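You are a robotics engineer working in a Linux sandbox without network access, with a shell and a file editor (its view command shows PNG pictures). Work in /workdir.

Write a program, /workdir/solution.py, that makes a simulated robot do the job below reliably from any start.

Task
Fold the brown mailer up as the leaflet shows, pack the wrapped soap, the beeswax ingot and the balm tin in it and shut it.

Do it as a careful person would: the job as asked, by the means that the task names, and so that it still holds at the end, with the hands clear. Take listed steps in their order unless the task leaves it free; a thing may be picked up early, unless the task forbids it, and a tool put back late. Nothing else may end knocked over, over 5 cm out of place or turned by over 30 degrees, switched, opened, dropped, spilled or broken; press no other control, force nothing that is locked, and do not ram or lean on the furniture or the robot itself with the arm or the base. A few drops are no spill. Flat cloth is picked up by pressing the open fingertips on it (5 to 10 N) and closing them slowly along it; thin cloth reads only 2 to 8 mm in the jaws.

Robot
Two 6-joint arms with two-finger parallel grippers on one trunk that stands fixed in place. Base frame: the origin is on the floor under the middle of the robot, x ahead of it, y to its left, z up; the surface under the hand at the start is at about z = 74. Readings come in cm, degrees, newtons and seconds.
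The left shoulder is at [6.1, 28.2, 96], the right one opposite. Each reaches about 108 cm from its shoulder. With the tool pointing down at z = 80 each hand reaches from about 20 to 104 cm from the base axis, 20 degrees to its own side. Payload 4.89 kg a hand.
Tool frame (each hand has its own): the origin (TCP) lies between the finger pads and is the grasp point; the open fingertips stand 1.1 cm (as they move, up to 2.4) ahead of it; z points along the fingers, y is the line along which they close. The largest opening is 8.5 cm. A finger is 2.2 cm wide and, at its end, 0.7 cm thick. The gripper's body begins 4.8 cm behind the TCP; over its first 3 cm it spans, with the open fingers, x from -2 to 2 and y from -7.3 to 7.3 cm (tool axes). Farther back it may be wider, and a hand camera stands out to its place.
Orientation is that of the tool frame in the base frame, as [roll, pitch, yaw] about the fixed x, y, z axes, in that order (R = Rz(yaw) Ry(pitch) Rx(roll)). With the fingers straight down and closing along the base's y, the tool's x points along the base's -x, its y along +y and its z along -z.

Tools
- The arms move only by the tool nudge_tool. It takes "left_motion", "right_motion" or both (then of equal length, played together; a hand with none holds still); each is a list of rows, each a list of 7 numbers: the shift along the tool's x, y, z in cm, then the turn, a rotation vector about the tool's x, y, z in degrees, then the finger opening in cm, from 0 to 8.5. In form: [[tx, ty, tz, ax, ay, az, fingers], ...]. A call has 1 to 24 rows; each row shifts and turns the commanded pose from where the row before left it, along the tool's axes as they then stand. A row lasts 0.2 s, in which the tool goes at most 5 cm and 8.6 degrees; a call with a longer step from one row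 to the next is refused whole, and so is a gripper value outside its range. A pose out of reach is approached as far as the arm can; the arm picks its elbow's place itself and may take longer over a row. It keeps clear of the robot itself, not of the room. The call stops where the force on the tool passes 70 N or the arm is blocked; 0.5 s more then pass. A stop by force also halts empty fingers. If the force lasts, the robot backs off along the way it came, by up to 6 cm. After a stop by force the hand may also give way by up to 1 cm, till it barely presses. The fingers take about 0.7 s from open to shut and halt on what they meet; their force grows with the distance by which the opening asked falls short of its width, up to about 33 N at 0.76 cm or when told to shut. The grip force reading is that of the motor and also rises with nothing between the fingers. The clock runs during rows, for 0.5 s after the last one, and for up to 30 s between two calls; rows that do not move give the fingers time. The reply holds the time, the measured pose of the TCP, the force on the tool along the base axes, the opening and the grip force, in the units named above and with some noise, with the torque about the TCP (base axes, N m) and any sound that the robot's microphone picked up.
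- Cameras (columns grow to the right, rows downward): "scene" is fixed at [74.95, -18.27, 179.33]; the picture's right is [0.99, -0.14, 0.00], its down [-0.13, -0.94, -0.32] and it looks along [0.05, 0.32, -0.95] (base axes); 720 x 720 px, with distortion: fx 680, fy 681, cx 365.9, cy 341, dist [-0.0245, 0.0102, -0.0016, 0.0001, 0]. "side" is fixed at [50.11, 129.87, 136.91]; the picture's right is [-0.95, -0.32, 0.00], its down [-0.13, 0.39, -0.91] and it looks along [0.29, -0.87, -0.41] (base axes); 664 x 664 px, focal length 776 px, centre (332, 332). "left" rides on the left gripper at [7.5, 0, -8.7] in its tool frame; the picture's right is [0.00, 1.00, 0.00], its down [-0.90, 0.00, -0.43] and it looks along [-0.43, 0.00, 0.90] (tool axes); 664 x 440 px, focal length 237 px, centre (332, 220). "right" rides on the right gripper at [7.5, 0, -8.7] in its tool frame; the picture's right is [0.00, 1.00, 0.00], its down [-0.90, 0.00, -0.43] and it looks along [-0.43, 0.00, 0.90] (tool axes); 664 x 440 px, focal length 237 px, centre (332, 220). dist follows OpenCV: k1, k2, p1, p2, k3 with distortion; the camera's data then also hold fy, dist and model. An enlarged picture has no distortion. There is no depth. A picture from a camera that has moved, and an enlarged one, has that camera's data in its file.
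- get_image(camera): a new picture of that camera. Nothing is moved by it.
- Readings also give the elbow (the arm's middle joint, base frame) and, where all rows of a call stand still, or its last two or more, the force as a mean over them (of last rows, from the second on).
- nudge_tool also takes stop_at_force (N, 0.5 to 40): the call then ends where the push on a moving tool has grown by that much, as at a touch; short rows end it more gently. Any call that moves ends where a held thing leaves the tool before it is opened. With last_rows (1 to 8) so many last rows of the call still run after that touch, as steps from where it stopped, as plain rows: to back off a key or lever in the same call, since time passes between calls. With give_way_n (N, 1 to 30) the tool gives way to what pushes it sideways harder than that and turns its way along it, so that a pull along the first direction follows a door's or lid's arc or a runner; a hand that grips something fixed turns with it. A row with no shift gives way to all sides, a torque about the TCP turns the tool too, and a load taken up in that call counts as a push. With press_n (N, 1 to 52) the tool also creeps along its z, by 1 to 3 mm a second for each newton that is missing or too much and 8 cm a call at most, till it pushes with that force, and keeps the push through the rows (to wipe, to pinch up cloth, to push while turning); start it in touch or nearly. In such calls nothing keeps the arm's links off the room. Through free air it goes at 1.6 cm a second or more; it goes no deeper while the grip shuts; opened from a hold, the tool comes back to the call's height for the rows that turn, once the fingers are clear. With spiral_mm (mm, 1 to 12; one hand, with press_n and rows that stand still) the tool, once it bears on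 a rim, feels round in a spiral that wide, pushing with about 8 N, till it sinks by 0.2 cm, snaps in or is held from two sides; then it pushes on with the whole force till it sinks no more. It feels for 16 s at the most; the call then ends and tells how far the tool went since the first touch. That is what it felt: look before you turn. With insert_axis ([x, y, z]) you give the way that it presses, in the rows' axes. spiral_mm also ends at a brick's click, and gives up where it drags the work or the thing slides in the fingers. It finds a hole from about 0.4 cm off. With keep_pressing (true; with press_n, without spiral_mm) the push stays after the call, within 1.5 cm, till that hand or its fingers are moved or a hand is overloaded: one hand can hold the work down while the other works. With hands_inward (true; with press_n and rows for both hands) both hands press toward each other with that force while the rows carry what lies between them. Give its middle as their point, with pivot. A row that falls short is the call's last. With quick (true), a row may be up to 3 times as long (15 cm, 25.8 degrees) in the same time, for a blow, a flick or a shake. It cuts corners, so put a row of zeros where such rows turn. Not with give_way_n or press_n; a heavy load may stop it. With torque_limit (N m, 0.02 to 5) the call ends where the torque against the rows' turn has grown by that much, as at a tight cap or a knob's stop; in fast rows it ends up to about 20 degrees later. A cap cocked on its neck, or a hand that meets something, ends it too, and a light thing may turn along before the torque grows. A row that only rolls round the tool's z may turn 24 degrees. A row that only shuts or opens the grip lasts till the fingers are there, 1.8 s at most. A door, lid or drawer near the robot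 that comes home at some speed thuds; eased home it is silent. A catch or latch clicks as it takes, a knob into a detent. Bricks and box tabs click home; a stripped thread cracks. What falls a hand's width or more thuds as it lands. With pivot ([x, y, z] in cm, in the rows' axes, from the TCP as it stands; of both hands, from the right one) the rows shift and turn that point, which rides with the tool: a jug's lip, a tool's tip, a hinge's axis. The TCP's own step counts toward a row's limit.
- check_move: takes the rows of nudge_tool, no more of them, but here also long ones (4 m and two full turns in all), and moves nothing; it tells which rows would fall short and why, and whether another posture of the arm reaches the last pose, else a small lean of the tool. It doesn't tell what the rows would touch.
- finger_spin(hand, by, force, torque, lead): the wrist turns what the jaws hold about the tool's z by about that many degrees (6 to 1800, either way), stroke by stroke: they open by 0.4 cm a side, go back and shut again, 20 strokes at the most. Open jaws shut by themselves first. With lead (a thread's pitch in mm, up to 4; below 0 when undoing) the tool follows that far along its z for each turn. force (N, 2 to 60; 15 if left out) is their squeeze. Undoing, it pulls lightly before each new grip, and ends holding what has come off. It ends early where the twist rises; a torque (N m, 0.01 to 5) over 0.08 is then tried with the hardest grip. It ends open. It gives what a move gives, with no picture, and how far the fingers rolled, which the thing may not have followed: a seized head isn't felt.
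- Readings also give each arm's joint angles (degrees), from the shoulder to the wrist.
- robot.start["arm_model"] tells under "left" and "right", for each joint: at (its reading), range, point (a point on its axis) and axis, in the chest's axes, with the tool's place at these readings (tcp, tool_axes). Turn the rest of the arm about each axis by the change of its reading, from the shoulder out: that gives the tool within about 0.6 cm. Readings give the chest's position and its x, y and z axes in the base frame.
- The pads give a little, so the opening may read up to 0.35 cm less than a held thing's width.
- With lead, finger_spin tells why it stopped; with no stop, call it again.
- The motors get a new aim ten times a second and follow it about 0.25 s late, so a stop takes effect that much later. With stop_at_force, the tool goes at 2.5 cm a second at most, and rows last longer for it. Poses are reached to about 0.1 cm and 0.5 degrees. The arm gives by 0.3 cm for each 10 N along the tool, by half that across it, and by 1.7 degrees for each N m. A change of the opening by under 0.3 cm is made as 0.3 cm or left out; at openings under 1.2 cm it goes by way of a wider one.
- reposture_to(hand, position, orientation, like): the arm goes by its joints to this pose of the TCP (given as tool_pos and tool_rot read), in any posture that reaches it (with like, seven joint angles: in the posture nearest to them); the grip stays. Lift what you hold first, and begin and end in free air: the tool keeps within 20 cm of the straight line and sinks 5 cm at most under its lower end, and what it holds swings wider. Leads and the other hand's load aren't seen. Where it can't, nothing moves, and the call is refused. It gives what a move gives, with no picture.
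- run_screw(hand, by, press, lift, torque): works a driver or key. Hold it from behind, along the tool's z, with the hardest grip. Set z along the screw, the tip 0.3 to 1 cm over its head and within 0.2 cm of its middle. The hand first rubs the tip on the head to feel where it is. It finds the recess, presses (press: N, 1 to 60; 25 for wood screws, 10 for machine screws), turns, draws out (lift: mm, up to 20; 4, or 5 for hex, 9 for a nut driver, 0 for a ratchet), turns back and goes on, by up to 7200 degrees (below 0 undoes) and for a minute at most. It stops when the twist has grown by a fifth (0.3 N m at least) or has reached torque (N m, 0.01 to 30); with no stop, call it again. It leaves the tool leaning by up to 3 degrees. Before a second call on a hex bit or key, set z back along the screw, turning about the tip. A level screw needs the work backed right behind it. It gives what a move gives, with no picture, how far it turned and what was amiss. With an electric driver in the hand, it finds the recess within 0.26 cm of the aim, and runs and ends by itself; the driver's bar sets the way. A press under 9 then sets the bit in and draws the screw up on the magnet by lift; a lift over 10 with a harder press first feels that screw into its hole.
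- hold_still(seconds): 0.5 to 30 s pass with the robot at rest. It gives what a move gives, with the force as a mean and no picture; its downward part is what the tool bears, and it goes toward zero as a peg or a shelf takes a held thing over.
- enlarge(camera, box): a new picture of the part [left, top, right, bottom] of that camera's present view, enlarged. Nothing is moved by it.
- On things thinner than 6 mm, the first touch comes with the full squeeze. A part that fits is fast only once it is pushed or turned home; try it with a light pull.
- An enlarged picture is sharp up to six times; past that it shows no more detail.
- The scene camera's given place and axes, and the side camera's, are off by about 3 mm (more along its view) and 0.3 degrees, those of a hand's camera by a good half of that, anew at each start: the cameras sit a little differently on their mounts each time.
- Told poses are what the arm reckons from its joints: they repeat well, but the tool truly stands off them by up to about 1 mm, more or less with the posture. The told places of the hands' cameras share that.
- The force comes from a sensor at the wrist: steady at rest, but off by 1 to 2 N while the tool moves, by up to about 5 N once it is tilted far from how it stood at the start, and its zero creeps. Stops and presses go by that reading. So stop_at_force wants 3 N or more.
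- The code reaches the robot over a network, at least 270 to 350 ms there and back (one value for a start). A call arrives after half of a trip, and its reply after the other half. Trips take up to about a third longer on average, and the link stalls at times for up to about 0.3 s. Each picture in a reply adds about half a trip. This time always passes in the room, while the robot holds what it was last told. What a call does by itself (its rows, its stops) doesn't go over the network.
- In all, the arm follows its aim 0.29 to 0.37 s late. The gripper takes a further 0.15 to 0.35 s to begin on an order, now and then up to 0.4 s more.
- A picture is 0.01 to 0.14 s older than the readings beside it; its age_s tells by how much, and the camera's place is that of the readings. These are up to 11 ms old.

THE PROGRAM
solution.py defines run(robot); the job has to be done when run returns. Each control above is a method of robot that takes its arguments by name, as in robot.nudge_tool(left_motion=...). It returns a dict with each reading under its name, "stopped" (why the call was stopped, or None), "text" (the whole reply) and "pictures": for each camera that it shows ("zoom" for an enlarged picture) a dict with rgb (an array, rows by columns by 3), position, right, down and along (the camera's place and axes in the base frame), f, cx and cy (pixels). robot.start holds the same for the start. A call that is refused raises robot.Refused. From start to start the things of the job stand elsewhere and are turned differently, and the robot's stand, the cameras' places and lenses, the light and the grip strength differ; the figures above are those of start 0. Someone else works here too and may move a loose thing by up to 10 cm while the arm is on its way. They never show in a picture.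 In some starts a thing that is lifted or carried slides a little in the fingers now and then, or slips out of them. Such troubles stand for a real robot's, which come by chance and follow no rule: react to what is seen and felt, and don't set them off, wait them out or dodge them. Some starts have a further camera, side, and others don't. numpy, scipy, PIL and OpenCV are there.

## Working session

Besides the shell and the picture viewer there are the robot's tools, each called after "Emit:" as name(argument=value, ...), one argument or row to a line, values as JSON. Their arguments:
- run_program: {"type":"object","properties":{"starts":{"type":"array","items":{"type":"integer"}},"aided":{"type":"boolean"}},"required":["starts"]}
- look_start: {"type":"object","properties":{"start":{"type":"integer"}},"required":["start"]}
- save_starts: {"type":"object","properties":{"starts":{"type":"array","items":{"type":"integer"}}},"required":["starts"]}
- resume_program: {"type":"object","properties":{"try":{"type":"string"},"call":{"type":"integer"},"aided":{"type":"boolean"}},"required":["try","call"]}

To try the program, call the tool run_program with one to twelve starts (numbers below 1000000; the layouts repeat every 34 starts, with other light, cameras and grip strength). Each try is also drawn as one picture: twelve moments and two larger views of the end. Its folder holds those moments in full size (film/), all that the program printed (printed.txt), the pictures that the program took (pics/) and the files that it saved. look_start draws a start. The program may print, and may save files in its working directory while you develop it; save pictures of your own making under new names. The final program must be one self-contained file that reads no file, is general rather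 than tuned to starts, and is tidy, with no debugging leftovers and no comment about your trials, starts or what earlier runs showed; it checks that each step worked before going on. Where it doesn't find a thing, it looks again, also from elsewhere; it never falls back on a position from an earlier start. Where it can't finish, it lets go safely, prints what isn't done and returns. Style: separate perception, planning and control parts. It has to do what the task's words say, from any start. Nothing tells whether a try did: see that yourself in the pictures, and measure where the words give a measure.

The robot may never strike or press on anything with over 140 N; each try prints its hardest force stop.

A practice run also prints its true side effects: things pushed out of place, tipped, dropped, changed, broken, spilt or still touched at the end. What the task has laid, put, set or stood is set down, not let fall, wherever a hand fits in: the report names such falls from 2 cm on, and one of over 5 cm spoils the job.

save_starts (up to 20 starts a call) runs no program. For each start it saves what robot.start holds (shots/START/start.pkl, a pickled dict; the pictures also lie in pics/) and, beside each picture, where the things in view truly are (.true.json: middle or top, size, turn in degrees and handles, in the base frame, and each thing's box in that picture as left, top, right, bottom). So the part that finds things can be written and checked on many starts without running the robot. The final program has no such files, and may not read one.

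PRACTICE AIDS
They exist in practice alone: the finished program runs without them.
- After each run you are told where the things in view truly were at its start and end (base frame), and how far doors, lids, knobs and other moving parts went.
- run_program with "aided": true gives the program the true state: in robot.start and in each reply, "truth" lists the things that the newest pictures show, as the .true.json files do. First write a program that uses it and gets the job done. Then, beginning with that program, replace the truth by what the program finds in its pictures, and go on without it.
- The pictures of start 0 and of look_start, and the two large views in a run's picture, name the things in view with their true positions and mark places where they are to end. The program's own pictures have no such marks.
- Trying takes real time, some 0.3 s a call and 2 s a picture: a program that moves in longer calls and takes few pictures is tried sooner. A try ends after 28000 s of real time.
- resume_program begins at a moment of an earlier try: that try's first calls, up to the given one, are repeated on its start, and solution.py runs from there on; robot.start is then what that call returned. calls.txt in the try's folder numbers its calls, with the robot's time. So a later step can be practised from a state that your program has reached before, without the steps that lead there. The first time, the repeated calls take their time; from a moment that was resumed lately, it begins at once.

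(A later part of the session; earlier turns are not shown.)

```bash
cd /workdir; for s in 12 16 19; do ./lg 048_start$s +1 190 | sed -n '/^STEP 6/,/^STEP 8/p' | cut -c1-190 | head -62; done
```

```text
STEP 6 roll and lock the right side wall after call 116
[117] hold_floor<build_side t=290.2 | l [-3.43 0.05 12.06] F[-1 0 0] g7.04 p1
[120] LOOK confirm<hold_floor watch s0.84 485 =0.76 -> True [ 59.9 24.1 -90.41] err [-0.01 -0.1 ] -0.4 
[121] press<hold_floor t=294.5 | l [-3.5 0.05 1.59] F[0 1 0] g7.04 p1
[122] press<hold_floor t=297.4 | l [-3.55 0.1 0.21] F[-5 -7 43] g7.44 p1
[125] LOOK confirm<hold_floor watch s0.79 353 =0.72 -> True [ 59.92 24.09 -90.4 ] err [-0.02 -0.07] -0.2 
[126] lift_strip<build_side t=302.9 | l [-3.54 0.11 0.21] F[-4 -7 43] g7.44 p1 | r [22.88 -4.32 -2.56] F[1 0 0] g0.0 p11
[127] lift_strip<build_side t=307.2 | l [-3.52 0.12 0.21] F[-3 -6 42] g7.44 p1 | r [11.3 -3.71 12.36] F[2 1 0] g0.0 p30
[128] lift_strip<build_side t=309.9 | l [-3.51 0.13 0.21] F[-4 -6 43] g7.44 p1 | r [23.15 -3.68 7.68] F[1 1 1] g0.0 p12
[131] LOOK confirm<lift_strip watch s0.78 430 234 =0.76 -> True [ 60.02 24.07 -90.29] err [-0.01 0. ] 0.0 Router=42:40(40)
[132] roll_strip<build_side t=318.1 | l [-3.5 0.05 0.23] F[-3 -5 42] g7.4 p1 | r [11.29 2.21 10.25] F[3 1 1] g8.56 p32
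[133] roll_strip<build_side t=320.4 | l [-3.5 0.05 0.23] F[-3 -5 42] g7.4 p1 | r [9.14 2.08 8.18] F[4 0 2] g8.56 p36
[134] roll_strip<build_side t=321.7 LEFT-TOOL | l [-3.48 -0.13 6.39] F[ 1 1 -1] g8.0 p1
[135] roll_strip<build_side t=323.0 | l [-3.48 -0.15 10.06] F[0 1 0] g7.04 p1
[136] roll_strip<build_side t=328.7 | l [-15.43 -2.39 11.08] F[-1 0 1] g8.36 p-37
[137] roll_strip<build_side t=331.1 | l [-9.31 0.01 8.68] F[-1 0 0] g8.36 p-31
[140] LOOK confirm<roll_strip watch s0.57 224 228 410 =0.74 -> True [ 60.13 24.61 -90.35] err [-0.03 0.03] 0.2 back=80:73(73) front=80:75(74) Rfear=105:105(106) Rbear=105:104(106) Router=93:
[141] roll_strip<build_side t=338.1 | l [-9.42 0.15 7.28] F[-2 1 13] g5.52 p-32
[142] roll_strip<build_side t=343.6 | l [-9.43 0.13 7.24] F[-3 0 11] g5.52 p-32 | r [8.74 1.49 2.76] F[2 0 3] g3.52 p42
[143] lock_tabs<build_side t=345.9 | l [-9.42 0.09 7.19] F[-2 0 10] g5.52 p-32 | r [10.15 1.53 2.49] F[ 5 -1 6] g0.92 p41
[144] lock_tabs<build_side t=348.1 | l [-9.43 0.08 7.19] F[-2 0 11] g5.52 p-32 | r [10.14 1.5 1.9 ] F[ 5 0 -1] g0.96 p41
[145] lock_tabs<build_side t=350.2 LEFT-TOOL | r [10.13 1.54 1.12] F[ 3 -1 1] g0.96 p41 ['heard: click, click']
[146] lock_tabs<build_side t=352.1 | r [10.06 1.57 1.01] F[ 8 -1 18] g0.92 p41
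[147] lock_tabs<build_side t=355.1 | r [9.9 1.44 1.97] F[3 0 0] g1.04 p41
[148] lock_tabs<build_side t=358.2 | r [9.8 1.39 0.87] F[ 6 -3 35] g1.12 p41
[149] lock_tabs<build_side t=360.8 | l [-17.53 0.07 11.13] F[-1 1 0] g5.64 p-39 | r [19.94 -6.16 13.96] F[ 1 0 -1] g4.0 p35
[150] inspect t=365.3 | l [-23.88 -8.86 12.3 ] F[-1 1 -1] g0.0 p-47 | r [24.14 -8.61 11.98] F[1 1 0] g0.0 p17
[153] LOOK inspect watch s0.85 615 480 461 319 307 =0.77 -> True [ 60.25 24.55 -90.94] err [ 0.07 -0.02] 0.0 back=89:90(90) front=89:92 Lfear=77:73(72) Lbear=77:71(71) Rfear=90:90(90) Rbear=
STEP 7 roll and lock the left side wall after call 153
[154] hold_floor<build_side t=372.1 | r [ 2.89 -0.13 12. ] F[0 0 0] g6.0 p40
[157] LOOK confirm<hold_floor watch s0.79 425 =0.70 -> True [ 60.26 24.55 -90.86] err [ 0.06 -0.04] 0.1 
[158] press<hold_floor t=376.2 | r [ 2.93 -0.15 1.53] F[0 1 0] g6.0 p40
[159] press<hold_floor t=379.2 | r [ 2.87 -0.1 0.27] F[ 9 -8 33] g6.28 p40
[162] LOOK confirm<hold_floor watch s0.69 354 =0.69 -> True [ 60.27 24.54 -90.91] err [ 0.07 -0.03] 0.1 
[163] lift_strip<build_side t=383.8 | l [-22.91 -5.24 -1.95] F[-2 0 0] g0.0 p-49 | r [ 2.85 -0.08 0.27] F[ 7 -7 32] g6.28 p40
[164] lift_strip<build_side t=389.0 | l [-11.23 -4.6 12.73] F[-1 0 0] g0.0 p-24 | r [ 2.82 -0.05 0.28] F[ 6 -6 32] g6.28 p40
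[165] lift_strip<build_side t=391.6 | l [-23.19 -4.67 7.91] F[0 0 0] g0.0 p-45 | r [ 2.81 -0.04 0.28] F[ 6 -5 32] g6.28 p40
[168] LOOK confirm<lift_strip watch s0.60 425 444 =0.73 -> True [ 60.36 24.45 -91.09] err [ 0.23 -0.01] -0.2 Louter=0:1(2)
PRINT Setback: the finger did not get under the side strip
[169] let_go t=400.6 | l [-27.62 -6.26 12.22] F[-1 0 0] g0.0 p-50 | r [23.84 0.2 11.98] F[0 0 0] g8.36 p27
[170] inspect t=404.3 | l [-23.89 -9.42 12.35] F[-1 0 0] g0.0 p-47 | r [24.12 -8.58 12.07] F[1 0 0] g0.0 p17
[173] LOOK inspect watch s0.80 590 577 617 711 714 =0.82 -> True [ 60.38 24.56 -90.94] err [ 0.14 -0.02] 0.2 Lfear=84:76(75) Lbear=84:75(74) Louter=0:1(5) Ltop=0:0(15) Linner=0:0(-2)
[174] hold_floor<build_side t=411.3 | r [ 2.94 -0.23 12.01] F[ 1 0 -1] g6.04 p40
[177] LOOK confirm<hold_floor watch s0.79 569 =0.77 -> True [ 60.39 24.49 -90.83] err [ 0.21 -0.01] 0.2 
[178] press<hold_floor t=415.5 | r [ 2.9 -0.25 1.49] F[ 0 0 -1] g6.04 p40
[179] press<hold_floor t=418.7 | r [ 2.87 -0.23 0.25] F[ 9 -8 32] g6.28 p40
[182] LOOK confirm<hold_floor watch s0.68 497 =0.76 -> True [ 60.37 24.47 -90.98] err [ 0.23 -0.02] 0.0 
[183] lift_strip<build_side t=423.9 | l [-22.91 -5.34 -1.97] F[-2 0 0] g0.0 p-49 | r [ 2.82 -0.19 0.24] F[ 8 -8 32] g6.24 p40
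[184] lift_strip<build_side t=428.3 | l [-11.22 -4.8 12.77] F[-1 0 1] g0.0 p-24 | r [ 2.8 -0.16 0.24] F[ 7 -7 31] g6.24 p40
[185] lift_strip<build_side t=430.8 | l [-23.2 -4.84 7.92] F[-1 1 0] g0.0 p-45 | r [ 2.8 -0.13 0.25] F[ 8 -7 31] g6.24 p40
[188] LOOK confirm<lift_strip watch s0.62 441 469 =0.74 -> True [ 60.46 24.53 -90.99] err [ 0.21 -0.02] -0.0 Louter=0:1(5)
PRINT Setback: the finger did not get under the side strip
[189] let_go t=439.7 | l [-27.58 -6.3 12.24] F[-1 1 0] g0.0 p-50 | r [23.99 0.21 11.97] F[0 0 0] g8.24 p27
[190] inspect t=443.6 | l [-23.91 -9.49 12.28] F[-1 1 1] g0.0 p-47 | r [24.17 -8.68 11.95] F[1 0 0] g0.0 p17
[193] LOOK inspect watch s0.79 594 586 630 723 715 =0.82 -> True [ 60.48 24.68 -91.13] err [0.09 0.02] -0.3 Lfear=84:78(76) Lbear=84:76(76) Louter=42:27(6) Ltop=0:-0(17) Linner=0:-0(-2)
[194] hold_floor<build_side t=450.6 | r [ 2.93 -0.11 12. ] F[1 0 0] g6.04 p40
[197] LOOK confirm<hold_floor watch s0.67 549 =0.77 -> True [ 60.51 24.64 -91.01] err [0.12 0. ] 0.2 
[198] press<hold_floor t=454.7 | r [ 2.95 -0.15 1.5 ] F[ 1 -1 0] g6.04 p40
[199] press<hold_floor t=457.7 | r [ 2.94 -0.11 0.26] F[10 -8 32] g6.28 p40
[202] LOOK confirm<hold_floor watch s0.57 491 =0.77 -> True [ 60.48 24.57 -91.17] err [ 0.21 -0.01] -0.2 
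[203] lift_strip<build_side t=462.9 | l [-22.9 -5.61 -1.96] F[-2 1 0] g0.0 p-49 | r [ 2.84 -0.05 0.26] F[ 9 -8 32] g6.28 p40
[204] lift_strip<build_side t=467.3 | l [-10.8 -4.96 12.77] F[-1 1 1] g0.0 p-23 | r [ 2.82 -0.03 0.25] F[ 8 -7 33] g6.28 p40
STEP 6 roll and lock the right side wall after call 115
[116] hold_floor<build_side t=274.5 | l [-3.43 -0.06 12.07] F[ 0 -1 1] g7.04 p4
[119] LOOK confirm<hold_floor watch s0.80 491 =0.75 -> True [ 60.77 21.76 -91.36] err [ 0.08 -0.03] -0.1 
[120] press<hold_floor t=278.5 | l [-3.52 -0.05 1.57] F[0 0 1] g7.04 p3
[121] press<hold_floor t=281.4 | l [-3.54 0.03 0.18] F[-3 -8 38] g7.8 p3
[124] LOOK confirm<hold_floor watch s0.73 375 =0.72 -> True [ 60.79 21.77 -91.35] err [ 0.08 -0. ] -0.1 
[125] lift_strip<build_side t=287.6 | l [-3.5 0.04 0.18] F[-3 -7 40] g7.6 p3 | r [22.77 -4.7 -2.4 ] F[-1 2 -1] g0.0 p8
[126] lift_strip<build_side t=292.0 | l [-3.49 0.05 0.18] F[-2 -7 40] g7.6 p3 | r [11.11 -4.07 12.52] F[ 0 1 -1] g0.0 p28
[127] lift_strip<build_side t=294.5 | l [-3.49 0.07 0.18] F[-2 -7 39] g7.6 p3 | r [23.05 -4.03 7.72] F[-1 1 -1] g0.0 p10
[130] LOOK confirm<lift_strip watch s0.66 457 295 =0.76 -> True [ 60.9 21.75 -91.23] err [0.08 0.08] 0.1 Router=42:40(40)
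[131] roll_strip<build_side t=302.6 | l [-3.47 -0.02 0.18] F[-2 -6 39] g7.6 p3 | r [11.14 2.17 10.26] F[1 3 1] g8.53 p31
[132] roll_strip<build_side t=304.9 | l [-3.47 -0.01 0.2 ] F[-1 -6 39] g7.65 p3 | r [8.99 2.03 8.19] F[1 2 2] g8.56 p34
[133] roll_strip<build_side t=306.5 LEFT-TOOL | l [-3.49 -0.23 7.07] F[0 0 0] g7.0 p3
[134] roll_strip<build_side t=307.6 | l [-3.56 -0.08 9.99] F[ 0 0 -1] g7.0 p3
[135] roll_strip<build_side t=313.3 | l [-15.54 -2.34 11.09] F[-2 -2 0] g8.53 p-34
[136] roll_strip<build_side t=315.6 | l [-9.38 0.09 8.73] F[-2 -1 1] g8.53 p-28
[139] LOOK confirm<roll_strip watch s0.50 208 384 384 =0.72 -> True [ 61.02 22.24 -91.18] err [0.01 0.13] -0.1 back=80:74(73) front=80:75(74) Rfear=105:104(106) Rbear=105:105(106) Router=93:
[140] roll_strip<build_side t=322.4 | l [-9.4 0.19 7.23] F[-1 0 16] g5.64 p-30
[141] roll_strip<build_side t=328.3 LEFT-TOOL | r [8.73 1.42 2.83] F[0 1 2] g3.52 p40
[142] roll_strip<build_side t=329.4 | r [8.71 1.47 2.83] F[2 0 3] g3.56 p40
[143] lock_tabs<build_side t=331.8 | l [-9.43 0.19 7.33] F[-2 -2 6] g5.52 p-30 | r [10.11 1.6 2.49] F[3 2 6] g0.96 p39
[144] lock_tabs<build_side t=333.9 | l [-9.43 0.19 7.33] F[-2 -2 6] g5.52 p-30 | r [10.01 1.55 1.92] F[2 0 1] g0.96 p39
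[145] lock_tabs<build_side t=336.4 | r [9.99 1.58 1. ] F[ 3 -2 16] g0.96 p39 ['heard: click, click']
[146] lock_tabs<build_side t=339.4 | l [-9.42 0.17 7.33] F[-2 -3 6] g5.48 p-30 | r [9.98 1.44 1.99] F[-1 1 1] g1.12 p40
[147] lock_tabs<build_side t=342.5 | r [9.84 1.44 0.85] F[ 3 -2 35] g1.2 p39
[148] lock_tabs<build_side t=345.0 | l [-17.46 0.15 11.18] F[-1 -1 0] g5.52 p-36 | r [19.9 -6. 14.16] F[-1 1 0] g3.96 p33
[149] inspect t=348.9 | l [-23.56 -9.87 12.26] F[-1 0 -1] g0.0 p-44 | r [24.39 -8.94 12.08] F[-1 2 0] g0.0 p14
[152] LOOK inspect watch s0.80 607 273 283 290 240 =0.77 -> True [ 61.07 22.2 -90.82] err [0.09 0.04] 0.0 back=89:90(91) front=89:91 Lfear=77:77(77) Lbear=77:74(73) Rfear=90:90(90) Rbear=90:
STEP 7 roll and lock the left side wall after call 152
[153] hold_floor<build_side t=356.1 | r [ 3. -0.03 12.09] F[0 0 1] g6.04 p39
[156] LOOK confirm<hold_floor watch s0.69 367 =0.66 -> True [ 61.06 22.19 -90.71] err [0.11 0.06] 0.0 
[157] press<hold_floor t=360.2 | r [ 2.93 -0.04 1.61] F[0 0 1] g6.04 p39
[158] press<hold_floor t=363.1 | r [2.93 0.01 0.23] F[ 7 -7 32] g6.43 p39
[161] LOOK confirm<hold_floor watch s0.63 302 =0.65 -> True [ 61.08 22.21 -90.7 ] err [0.09 0.07] 0.0 
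[162] lift_strip<build_side t=368.2 | l [-22.82 -5.67 -1.98] F[-2 -1 -1] g0.0 p-47 | r [2.92 0.02 0.23] F[ 6 -7 31] g6.43 p39
[163] lift_strip<build_side t=372.5 | l [-10.8 -5.04 12.79] F[-2 -1 -1] g0.0 p-20 | r [2.89 0.03 0.25] F[ 4 -5 31] g6.43 p39
[164] lift_strip<build_side t=375.9 | l [-22.75 -5.2 8.28] F[-2 -1 -1] g0.0 p-43 | r [2.88 0.04 0.25] F[ 4 -5 31] g6.43 p39
[167] LOOK confirm<lift_strip watch s0.62 517 341 517 338 =0.77 -> True [ 61.14 22.15 -91.09] err [0.23 0.07] -0.2 Louter=42:40(1)
[168] roll_strip<build_side t=384.3 | l [-11.18 2.32 10.59] F[-3 1 -1] g8.53 p-17 | r [2.79 0.03 0.25] F[ 3 -4 30] g6.43 p39
[169] roll_strip<build_side t=386.6 | l [-9.11 2.19 8.49] F[-3 1 0] g8.56 p-13 | r [2.79 0.03 0.24] F[ 4 -4 30] g6.4 p39
[170] roll_strip<build_side t=387.8 LEFT-TOOL | r [ 2.91 -0.13 6.2 ] F[-1 0 1] g5.96 p39
[171] roll_strip<build_side t=388.9 | r [ 2.98 -0.05 10. ] F[0 0 0] g5.96 p39
[172] roll_strip<build_side t=391.2 | r [17.99 -3.97 13.04] F[-1 0 1] g5.04 p33
[175] LOOK confirm<roll_strip watch s0.74 525 =0.78 -> True [ 61.18 21.77 -91.2 ] err [0.13 0.09] -0.1 Lfear=90:90(90) Lbear=90:90(90) Louter=90:91(90) Ltop=57:59(58) Linner=11:8(10)
[176] roll_strip<build_side t=398.9 | l [-8.66 1.66 3.1 ] F[1 1 1] g3.56 p-3
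[177] lock_tabs<build_side t=401.2 | l [-9.9 1.66 2.87] F[2 1 7] g2.04 p-5
[178] lock_tabs<build_side t=404.8 | l [-10.03 1.69 2.74] F[0 0 3] g0.92 p-4
[179] lock_tabs<build_side t=407.8 | l [-9.99 1.67 2.25] F[ 0 1 -2] g0.96 p-4
[180] lock_tabs<build_side t=410.3 | l [-10.01 1.6 1.06] F[ 0 -1 14] g0.96 p-5 ['heard: click, click']
[181] lock_tabs<build_side t=412.4 | l [-10.01 1.57 2.31] F[ 0 0 -1] g1.04 p-4
[182] lock_tabs<build_side t=415.6 | l [-9.98 1.54 0.9 ] F[-1 -4 35] g1.08 p-4
[183] lock_tabs<build_side t=418.1 | l [-20.1 -5.99 14.24] F[0 1 0] g4.04 p-18 | r [25.63 -4.02 17. ] F[0 1 1] g5.04 p27
[184] inspect t=420.6 | l [-24.04 -10.12 12.24] F[-1 0 -1] g0.0 p-45 | r [24.01 -9.06 12.02] F[-1 2 0] g0.0 p14
[187] LOOK inspect watch s0.81 711 507 507 509 476 711 =0.84 -> True [ 61.61 21.79 -89.65] err [0.07 0.15] 0.3 Lfear=90:90(90) Lbear=90:90(90) Louter=90:90(90) Ltop=90:90(94) Linner=90:90(86
STEP 8 bring the tray onto the table after call 187
STEP 6 roll and lock the right side wall after call 133
[134] hold_floor<build_side t=307.3 | l [-3.45 0.12 12.09] F[0 0 1] g7.0 p1
[137] LOOK confirm<hold_floor watch s0.77 411 =0.72 -> True [ 60.95 24.56 -88.99] err [-0.04 -0.05] 0.0 
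[138] press<hold_floor t=311.4 | l [-3.47 0.09 1.54] F[0 0 1] g6.97 p1
[139] press<hold_floor t=313.8 | l [-3.54 0.15 0.17] F[-3 -9 38] g7.92 p0
[142] LOOK confirm<hold_floor watch s0.79 334 =0.71 -> True [ 60.99 24.59 -89.08] err [-0.07 -0.01] -0.1 
[143] lift_strip<build_side t=318.3 | l [-3.5 0.12 0.17] F[-3 -8 38] g7.92 p0 | r [22.85 -5.93 -2.28] F[-1 -3 0] g0.0 p11
[144] lift_strip<build_side t=322.8 | l [-3.46 0.12 0.16] F[-3 -8 38] g7.92 p0 | r [10.69 -5.3 12.46] F[ 0 -2 0] g0.0 p30
[145] lift_strip<build_side t=325.4 | l [-3.49 0.15 0.17] F[-1 -7 38] g7.92 p0 | r [22.71 -5.34 8.03] F[-1 -3 0] g0.0 p13
[148] LOOK confirm<lift_strip watch s0.74 374 218 =0.72 -> True [ 61.08 24.6 -89.02] err [-0.1 0.06] 0.1 Router=42:41(41)
[149] roll_strip<build_side t=333.5 | l [-3.43 0.07 0.17] F[-1 -6 38] g7.92 p0 | r [11.12 2.21 10.26] F[ 2 -1 1] g8.57 p32
[150] roll_strip<build_side t=335.9 | l [-3.43 0.07 0.17] F[-1 -6 38] g7.92 p0 | r [9.04 2.06 8.21] F[ 1 -1 2] g8.6 p35
[151] roll_strip<build_side t=337.5 LEFT-TOOL | l [-3.4 -0.06 8.09] F[0 0 1] g7.0 p1
[152] roll_strip<build_side t=338.7 | l [-3.46 -0.1 10.03] F[0 0 0] g7.0 p1
[153] roll_strip<build_side t=344.5 | l [-15.45 -2.35 11.11] F[ 1 -1 0] g8.48 p-37
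[154] roll_strip<build_side t=346.9 | l [-9.38 0.1 8.76] F[ 1 0 -1] g8.48 p-32
[157] LOOK confirm<roll_strip watch s0.53 361 362 =0.73 -> True [ 61.17 25.26 -88.97] err [-0.06 0.07] -0.1 back=80:74(74) front=80:76(76) Rfear=105:102(104) Rbear=105:103(105) Router=93:94(
[158] roll_strip<build_side t=353.7 | l [-9.57 0.2 7.25] F[ 0 -1 15] g5.76 p-33
[159] roll_strip<build_side t=360.0 LEFT-TOOL | r [8.69 1.52 2.86] F[1 1 0] g3.6 p42
[160] roll_strip<build_side t=361.2 | r [8.71 1.52 2.73] F[1 0 3] g3.56 p42
[161] lock_tabs<build_side t=363.6 | r [9.95 1.53 2.31] F[-3 0 1] g0.92 p41
[162] lock_tabs<build_side t=366.9 | r [9.98 1.43 2.05] F[-1 0 0] g0.95 p41
[163] lock_tabs<build_side t=370.5 | r [9.96 1.43 1.05] F[ 2 -4 18] g0.95 p41 ['heard: click, click']
[164] lock_tabs<build_side t=372.9 | r [10.01 1.45 2.03] F[-1 0 -1] g1.08 p41
[165] lock_tabs<build_side t=376.1 | r [9.89 1.41 0.9 ] F[ 2 -4 35] g1.12 p41
[166] lock_tabs<build_side t=378.7 | l [-17.57 0.18 11.2 ] F[1 0 0] g5.63 p-40 | r [19.99 -6.11 14.08] F[ 1 0 -1] g4.0 p34
[167] inspect t=383.4 | l [-23.53 -9.11 12.32] F[1 0 0] g0.0 p-47 | r [ 24.57 -10.19 12.07] F[-1 -2 0] g0.0 p17
[170] LOOK inspect watch s0.71 480 -50 -56 -36 64 =0.70 -> True [ 61.09 25.26 -89.17] err [-0.04 -0.03] -0.1 back=89:90(91) front=89:91 Lfear=77:74(72) Lbear=77:70(66) Rfear=90:90(90) Rbear=
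STEP 7 roll and lock the left side wall after call 170
[171] hold_floor<build_side t=390.2 | r [ 3.05 -0.04 12.11] F[1 0 0] g6.05 p40
[174] LOOK confirm<hold_floor watch s0.57 305 =0.62 -> True [ 61.1 25.22 -89.18] err [-0.02 -0. ] -0.2 
[175] press<hold_floor t=394.4 | r [ 3.01 -0.07 1.57] F[ 0 -1 0] g6.05 p40
[176] press<hold_floor t=397.5 | r [ 3.05 -0.07 0.26] F[ 7 -9 28] g6.52 p40
[179] LOOK confirm<hold_floor watch s0.54 340 =0.68 -> True [ 61.09 25.28 -89.33] err [-0.07 -0.02] -0.3 
[180] lift_strip<build_side t=402.0 | l [-22.89 -5.35 -1.88] F[0 0 0] g0.0 p-49 | r [ 3.06 -0.04 0.26] F[ 5 -6 29] g6.55 p40
[181] lift_strip<build_side t=407.4 | l [-11.35 -4.61 12.82] F[0 0 0] g0.0 p-24 | r [ 3.01 -0.01 0.25] F[ 5 -6 29] g6.55 p40
[182] lift_strip<build_side t=410.1 | l [-23.19 -4.72 7.97] F[ 0 -1 0] g0.0 p-46 | r [ 3. -0.01 0.25] F[ 5 -5 29] g6.55 p40
[185] LOOK confirm<lift_strip watch s0.43 171 288 =0.65 -> True [ 61.16 25.23 -89.14] err [-0.03 -0.02] 0.0 Louter=0:4(1)
PRINT Setback: the finger did not get under the side strip
[186] let_go t=419.1 | l [-27.72 -6.11 12.31] F[ 0 -1 0] g0.0 p-51 | r [24.75 -0.56 12.08] F[ 0 -1 0] g8.51 p26
[187] inspect t=423.0 | l [-23.56 -9.24 12.35] F[0 0 0] g0.0 p-47 | r [ 24.61 -10.13 12.17] F[ 0 -2 0] g0.0 p17
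[190] LOOK inspect watch s0.62 323 298 312 367 458 323 299 312 367 455 =0.68 -> True [ 61.21 25.31 -89.08] err [-0.08 0.05] 0.1 Lfear=84:76(73) Lbear=84:79(68) Louter=0:4(1) Ltop=0:2(14) Lin
[191] hold_floor<build_side t=431.0 | r [ 3.08 -0.08 12.12] F[1 0 0] g6.08 p40
[194] LOOK confirm<hold_floor watch s0.54 235 =0.57 -> True [ 61.23 25.22 -89.03] err [-0.01 0.04] 0.2 
[195] press<hold_floor t=435.1 | r [ 3.08 -0.11 1.59] F[1 0 0] g6.08 p40
[196] press<hold_floor t=438.2 | r [ 3.06 -0.12 0.25] F[ 8 -8 31] g6.48 p40
[199] LOOK confirm<hold_floor watch s0.54 292 =0.64 -> True [ 61.2 25.33 -89.19] err [-0.07 -0.02] 0.0 
[200] lift_strip<build_side t=443.6 | l [-22.93 -5.41 -1.94] F[0 0 0] g0.0 p-50 | r [ 3.14 -0.05 0.25] F[ 7 -7 31] g6.48 p40
[201] lift_strip<build_side t=448.1 | l [-11.33 -4.65 12.77] F[0 0 0] g0.0 p-24 | r [ 3.12 -0.03 0.25] F[ 6 -6 30] g6.48 p40
[202] lift_strip<build_side t=450.7 | l [-23.18 -4.78 8. ] F[1 0 0] g0.0 p-46 | r [ 3.11 -0.01 0.26] F[ 5 -5 30] g6.44 p40
[205] LOOK confirm<lift_strip watch s0.44 173 255 =0.61 -> True [ 61.25 25.34 -89.21] err [-0.04 -0.01] -0.1 Louter=0:2(1)
PRINT Setback: the finger did not get under the side strip
[206] let_go t=460.2 | l [-27.64 -6.26 12.36] F[ 0 0 -1] g0.0 p-51 | r [24.92 -0.45 12.12] F[ 0 0 -1] g8.51 p26
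[207] inspect t=464.1 | l [-23.43 -9.38 12.31] F[0 0 0] g0.0 p-47 | r [ 24.79 -10.27 12.15] F[-1 -2 0] g0.0 p17
[210] LOOK inspect watch s0.61 316 308 318 377 433 =0.67 -> True [ 61.31 25.35 -89.06] err [-0.08 0.01] -0.2 Lfear=84:77(73) Lbear=84:77(69) Louter=0:3(2) Ltop=0:1(15) Linner=0:1(-1)
[211] hold_floor<build_side t=470.8 | r [ 3.1 -0.12 12.08] F[1 0 0] g5.99 p40
[214] LOOK confirm<hold_floor watch s0.55 194 =0.54 -> True [ 61.33 25.26 -88.98] err [0.02 0.03] 0.0 
[215] press<hold_floor t=474.6 | r [ 3.1 -0.12 1.6 ] F[1 0 0] g5.99 p40
[216] press<hold_floor t=477.0 | r [ 3.1 -0.14 0.24] F[ 8 -8 29] g6.52 p40
[219] LOOK confirm<hold_floor watch s0.55 268 =0.62 -> True [ 61.32 25.31 -89.14] err [-0.01 0.01] -0.1 
[220] lift_strip<build_side t=482.4 | l [-22.98 -5.48 -1.93] F[ 0 0 -1] g0.0 p-50 | r [ 3.12 -0.09 0.24] F[ 7 -7 29] g6.52 p40
[221] lift_strip<build_side t=486.9 | l [-11.38 -4.77 12.74] F[0 0 0] g0.0 p-24 | r [ 3.1 -0.07 0.24] F[ 6 -6 28] g6.52 p40
```

```bash
cd /workdir; cat lk.py; cat pt.py | head -60; grep -n "def lifting" -A8 src/old2/c_plan.py; grep -n "under strip" -B6 -A22 src/old2/y_steps.py; ls runs/048_start12 runs/048_start12/film; cat runs/048_start12/calls.txt | sed -n '160,166p' | cut -c1-200
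```

```text
"""loader for recorded looks"""
import pickle,glob,json,os
import numpy as np, cv2
from PIL import Image
def load(run):
    run=glob.glob(f'/workdir/runs/{run}')[0]
    f=glob.glob(run+'/**/looks.pkl',recursive=True)[0]
    L=pickle.load(open(f,'rb'))
    fs=[f for f in sorted(glob.glob(run+'/pics/*.png')) if '/000_' not in f]
    for l in L:
        l['files']={c:fs[i] for c,(i,d) in l['pics'].items()}; l['run']=os.path.basename(run)
    return L
def pic(l,c):
    d=dict(l['pics'][c][1]); d['rgb']=np.array(Image.open(l['files'][c]).convert('RGB')); return d
def sheet(ims,cols,w,out='/workdir/pics/m.png',labels=None):
    ims=[cv2.resize(i,(w,int(i.shape[0]*w/i.shape[1])),interpolation=cv2.INTER_AREA if i.shape[1]>w else cv2.INTER_CUBIC) for i in ims]
    h=max(i.shape[0] for i in ims); rows=(len(ims)+cols-1)//cols
    W=np.zeros((rows*h,cols*w,3),np.uint8)
    for k,i in enumerate(ims):
        if i.ndim==2: i=np.dstack([i]*3)
        i=np.ascontiguousarray(i)
        if labels: cv2.putText(i,str(labels[k]),(3,14),0,0.45,(255,0,0),1,cv2.LINE_AA)
        W[k//cols*h:k//cols*h+i.shape[0],k%cols*w:k%cols*w+w]=i
    Image.fromarray(W).save(out)
import sys,time
exec(open('/workdir/src/a_geom.py').read()); exec(open('/workdir/src/d_see.py').read())
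from lk import *
np.set_printoptions(precision=2,suppress=True,linewidth=200)
def short(k): return k if isinstance(k,str) else 'LR'[k[1]>0]+k[0].replace('front ','f').replace('back ','b')
def views(l,cams=('left','right','zoom'),mounts=None):
    return [View({'zoom':'scene'}.get(c,c),pic(l,c),(mounts or {}).get({'zoom':'scene'}.get(c,c),np.zeros(6)),{'left':l['hands'][-1][2],'right':l['hands'][1][2]}.get(c)) for c in cams if c in l['pics']]
def draw(v,model,k=2,screens=()):
    im=cv2.resize(v.picture['rgb'],None,fx=k,fy=k,interpolation=cv2.INTER_CUBIC)
    e=contour(model,v.eye,screens=screens); x,y,ok=v.project(e.points)
    for a,b,f in zip(x[ok],y[ok],e.free[ok]): cv2.circle(im,(int(((a+.5)*k-.5)*16),int(((b+.5)*k-.5)*16)),18,(255,0,0) if f else (0,80,255),-1,cv2.LINE_AA,4)
    return im
RUNS=['046_start29','046_start12','046_start16','046_start7','046_start15','046_start23']
def shot(n):
    st=pickle.load(open(f'/workdir/shots/{n}/start.pkl','rb')); T={}
    for f in glob.glob(f'/workdir/shots/{n}/pics/*.true.json'):
        j=json.load(open(f)); j=j if isinstance(j,list) else j.get('things',j)
        for t in j: T[t['name']]=t
    return st,T
tp=lambda t:np.array([*t['centre'][:2],t['yaw']])
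def df(f,t,off=0,per=360): d=place_of(f)-tp(t); d[2]=wrap(d[2]+off,per or 1e-3); return d
LAY=json.load(open('/workdir/layouts.json'))
42:def lifting(s, a, edge):
43-    """Hand under the part of a side strip that overhangs the table's edge (at v = edge), raised by a."""
44-    v = edge - 0.3 - (finger_points(0) @ from_side(s, -20, 60)[1]).max() + np.interp(a, (13, 30), (0, 0.6))
45-    return against(("inner", s), {("outer", s): a}, s * np.interp(a, (5, 25), (23.0, 22.6)), v,
46-                   from_side(s, np.interp(a, (25, 80), (-20, -12)), np.interp(a, (25, 84), (60, 28))))
47-
48-
49-def rolling(s, b):
50-    """Open hand whose inner finger has turned the inner wall by b while the other comes down outside."""
185-        self.go({s: [tip_at((s * 26, -6, 12), from_side(s, -20, 40), 0)]}, 'out')
186-        self.hold(-s, -s * (3.5 if first else 3.0), 0, diagonal(-s), 7 if first else 6, 12, 45 if first else 40)
187-        self.look(f'strip held {s}')
188-        edge = self.frame.to_local([self.edge, self.frame.to_world([s * 23, 0, 0])[1], 74])[1]
189-        path = lambda a: lifting(s, a, edge)
190-        start = path(-4)
191:        self.go({s: self.over(s, shifted(start, (s * 3.5, -0.5, 0)), 6) + [start]}, 'under strip')
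192-        self.go({s: [path(a) for a in sweep(-4, 90, 6)]}, 'lift strip')
193-        self.go({s: [path(a) for a in sweep(90, 42, 8)] + [shifted(path(42), (s * 3, 0, 0))]}, 'ease strip')
194-        self.look(f'strip free {s}')
195-
196-    def roll_over(self, s, first):
197-        self.go({s: [shifted(rolling(s, -60), (s * 2, 0, 0))] + [rolling(s, b) for b in sweep(-60, 63, 5)]}, 'roll')
198-        if first:
199-            self.go({-s: [self.raised(self.at(-s), 10), tip_at((-s * 16, -4, 12), leaning(180, 30), OPEN),
200-                          shifted(on_ears(-s, 10, OPEN), (-s * 6, -2, 0)), on_ears(-s, 9, OPEN), on_ears(-s, 7.8, OPEN)]}, 'holder to ears')
201-            self.look('over ears')
202-            self.go({-s: [on_ears(-s, z, g) for z, g in ((6.9, 8.5), (6.6, 7.5), (6.25, 6.5), (5.95, 5.6))]}, 'press', speed=0.15)
203-        else:
204-            self.go({-s: [self.raised(self.at(-s), 10), tip_at((-s * 18, -4, 13), leaning(-90, 10), 5)]}, 'holder away')
205-        self.look(f'half rolled {s}')
206-        self.go({s: [rolling(s, b) for b in sweep(63, 150, 4)]}, 'roll in')
207-        self.go({s: [astride(s, 1.8, 2.2, -0.6)] * 3 + [astride(s, 1.8, 0.9)._replace(gap=0)] * 4}, 'squeeze')
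208-        for _ in range(4):
209-            if self.arms.gap(s) < 1.1:
210-                break
211-            self.go({s: [astride(s, 1.8, 0.9, tilt=t)._replace(gap=0) for t in (4, 8, 10, 10, 5, 0, -4, -6, -3, 0)]}, 'rock')
212-        else:
213-            self.look('not closed')
runs/048_start12:
calls.txt
film
film.png
log.txt
looks.pkl
pics
printed.txt
solution.py
states.pkl

runs/048_start12/film:
00_0s.png
01_24s.png
02_45s.png
03_72s.png
04_110s.png
05_139s.png
06_172s.png
07_220s.png
08_275s.png
09_348s.png
10_411s.png
11_489s.png
160 379.5 s get_image
161 380.1 s get_image
162 380.6 s enlarge
163 383.8 s nudge_tool
164 389.0 s nudge_tool
165 391.6 s nudge_tool
166 391.9 s get_image
```

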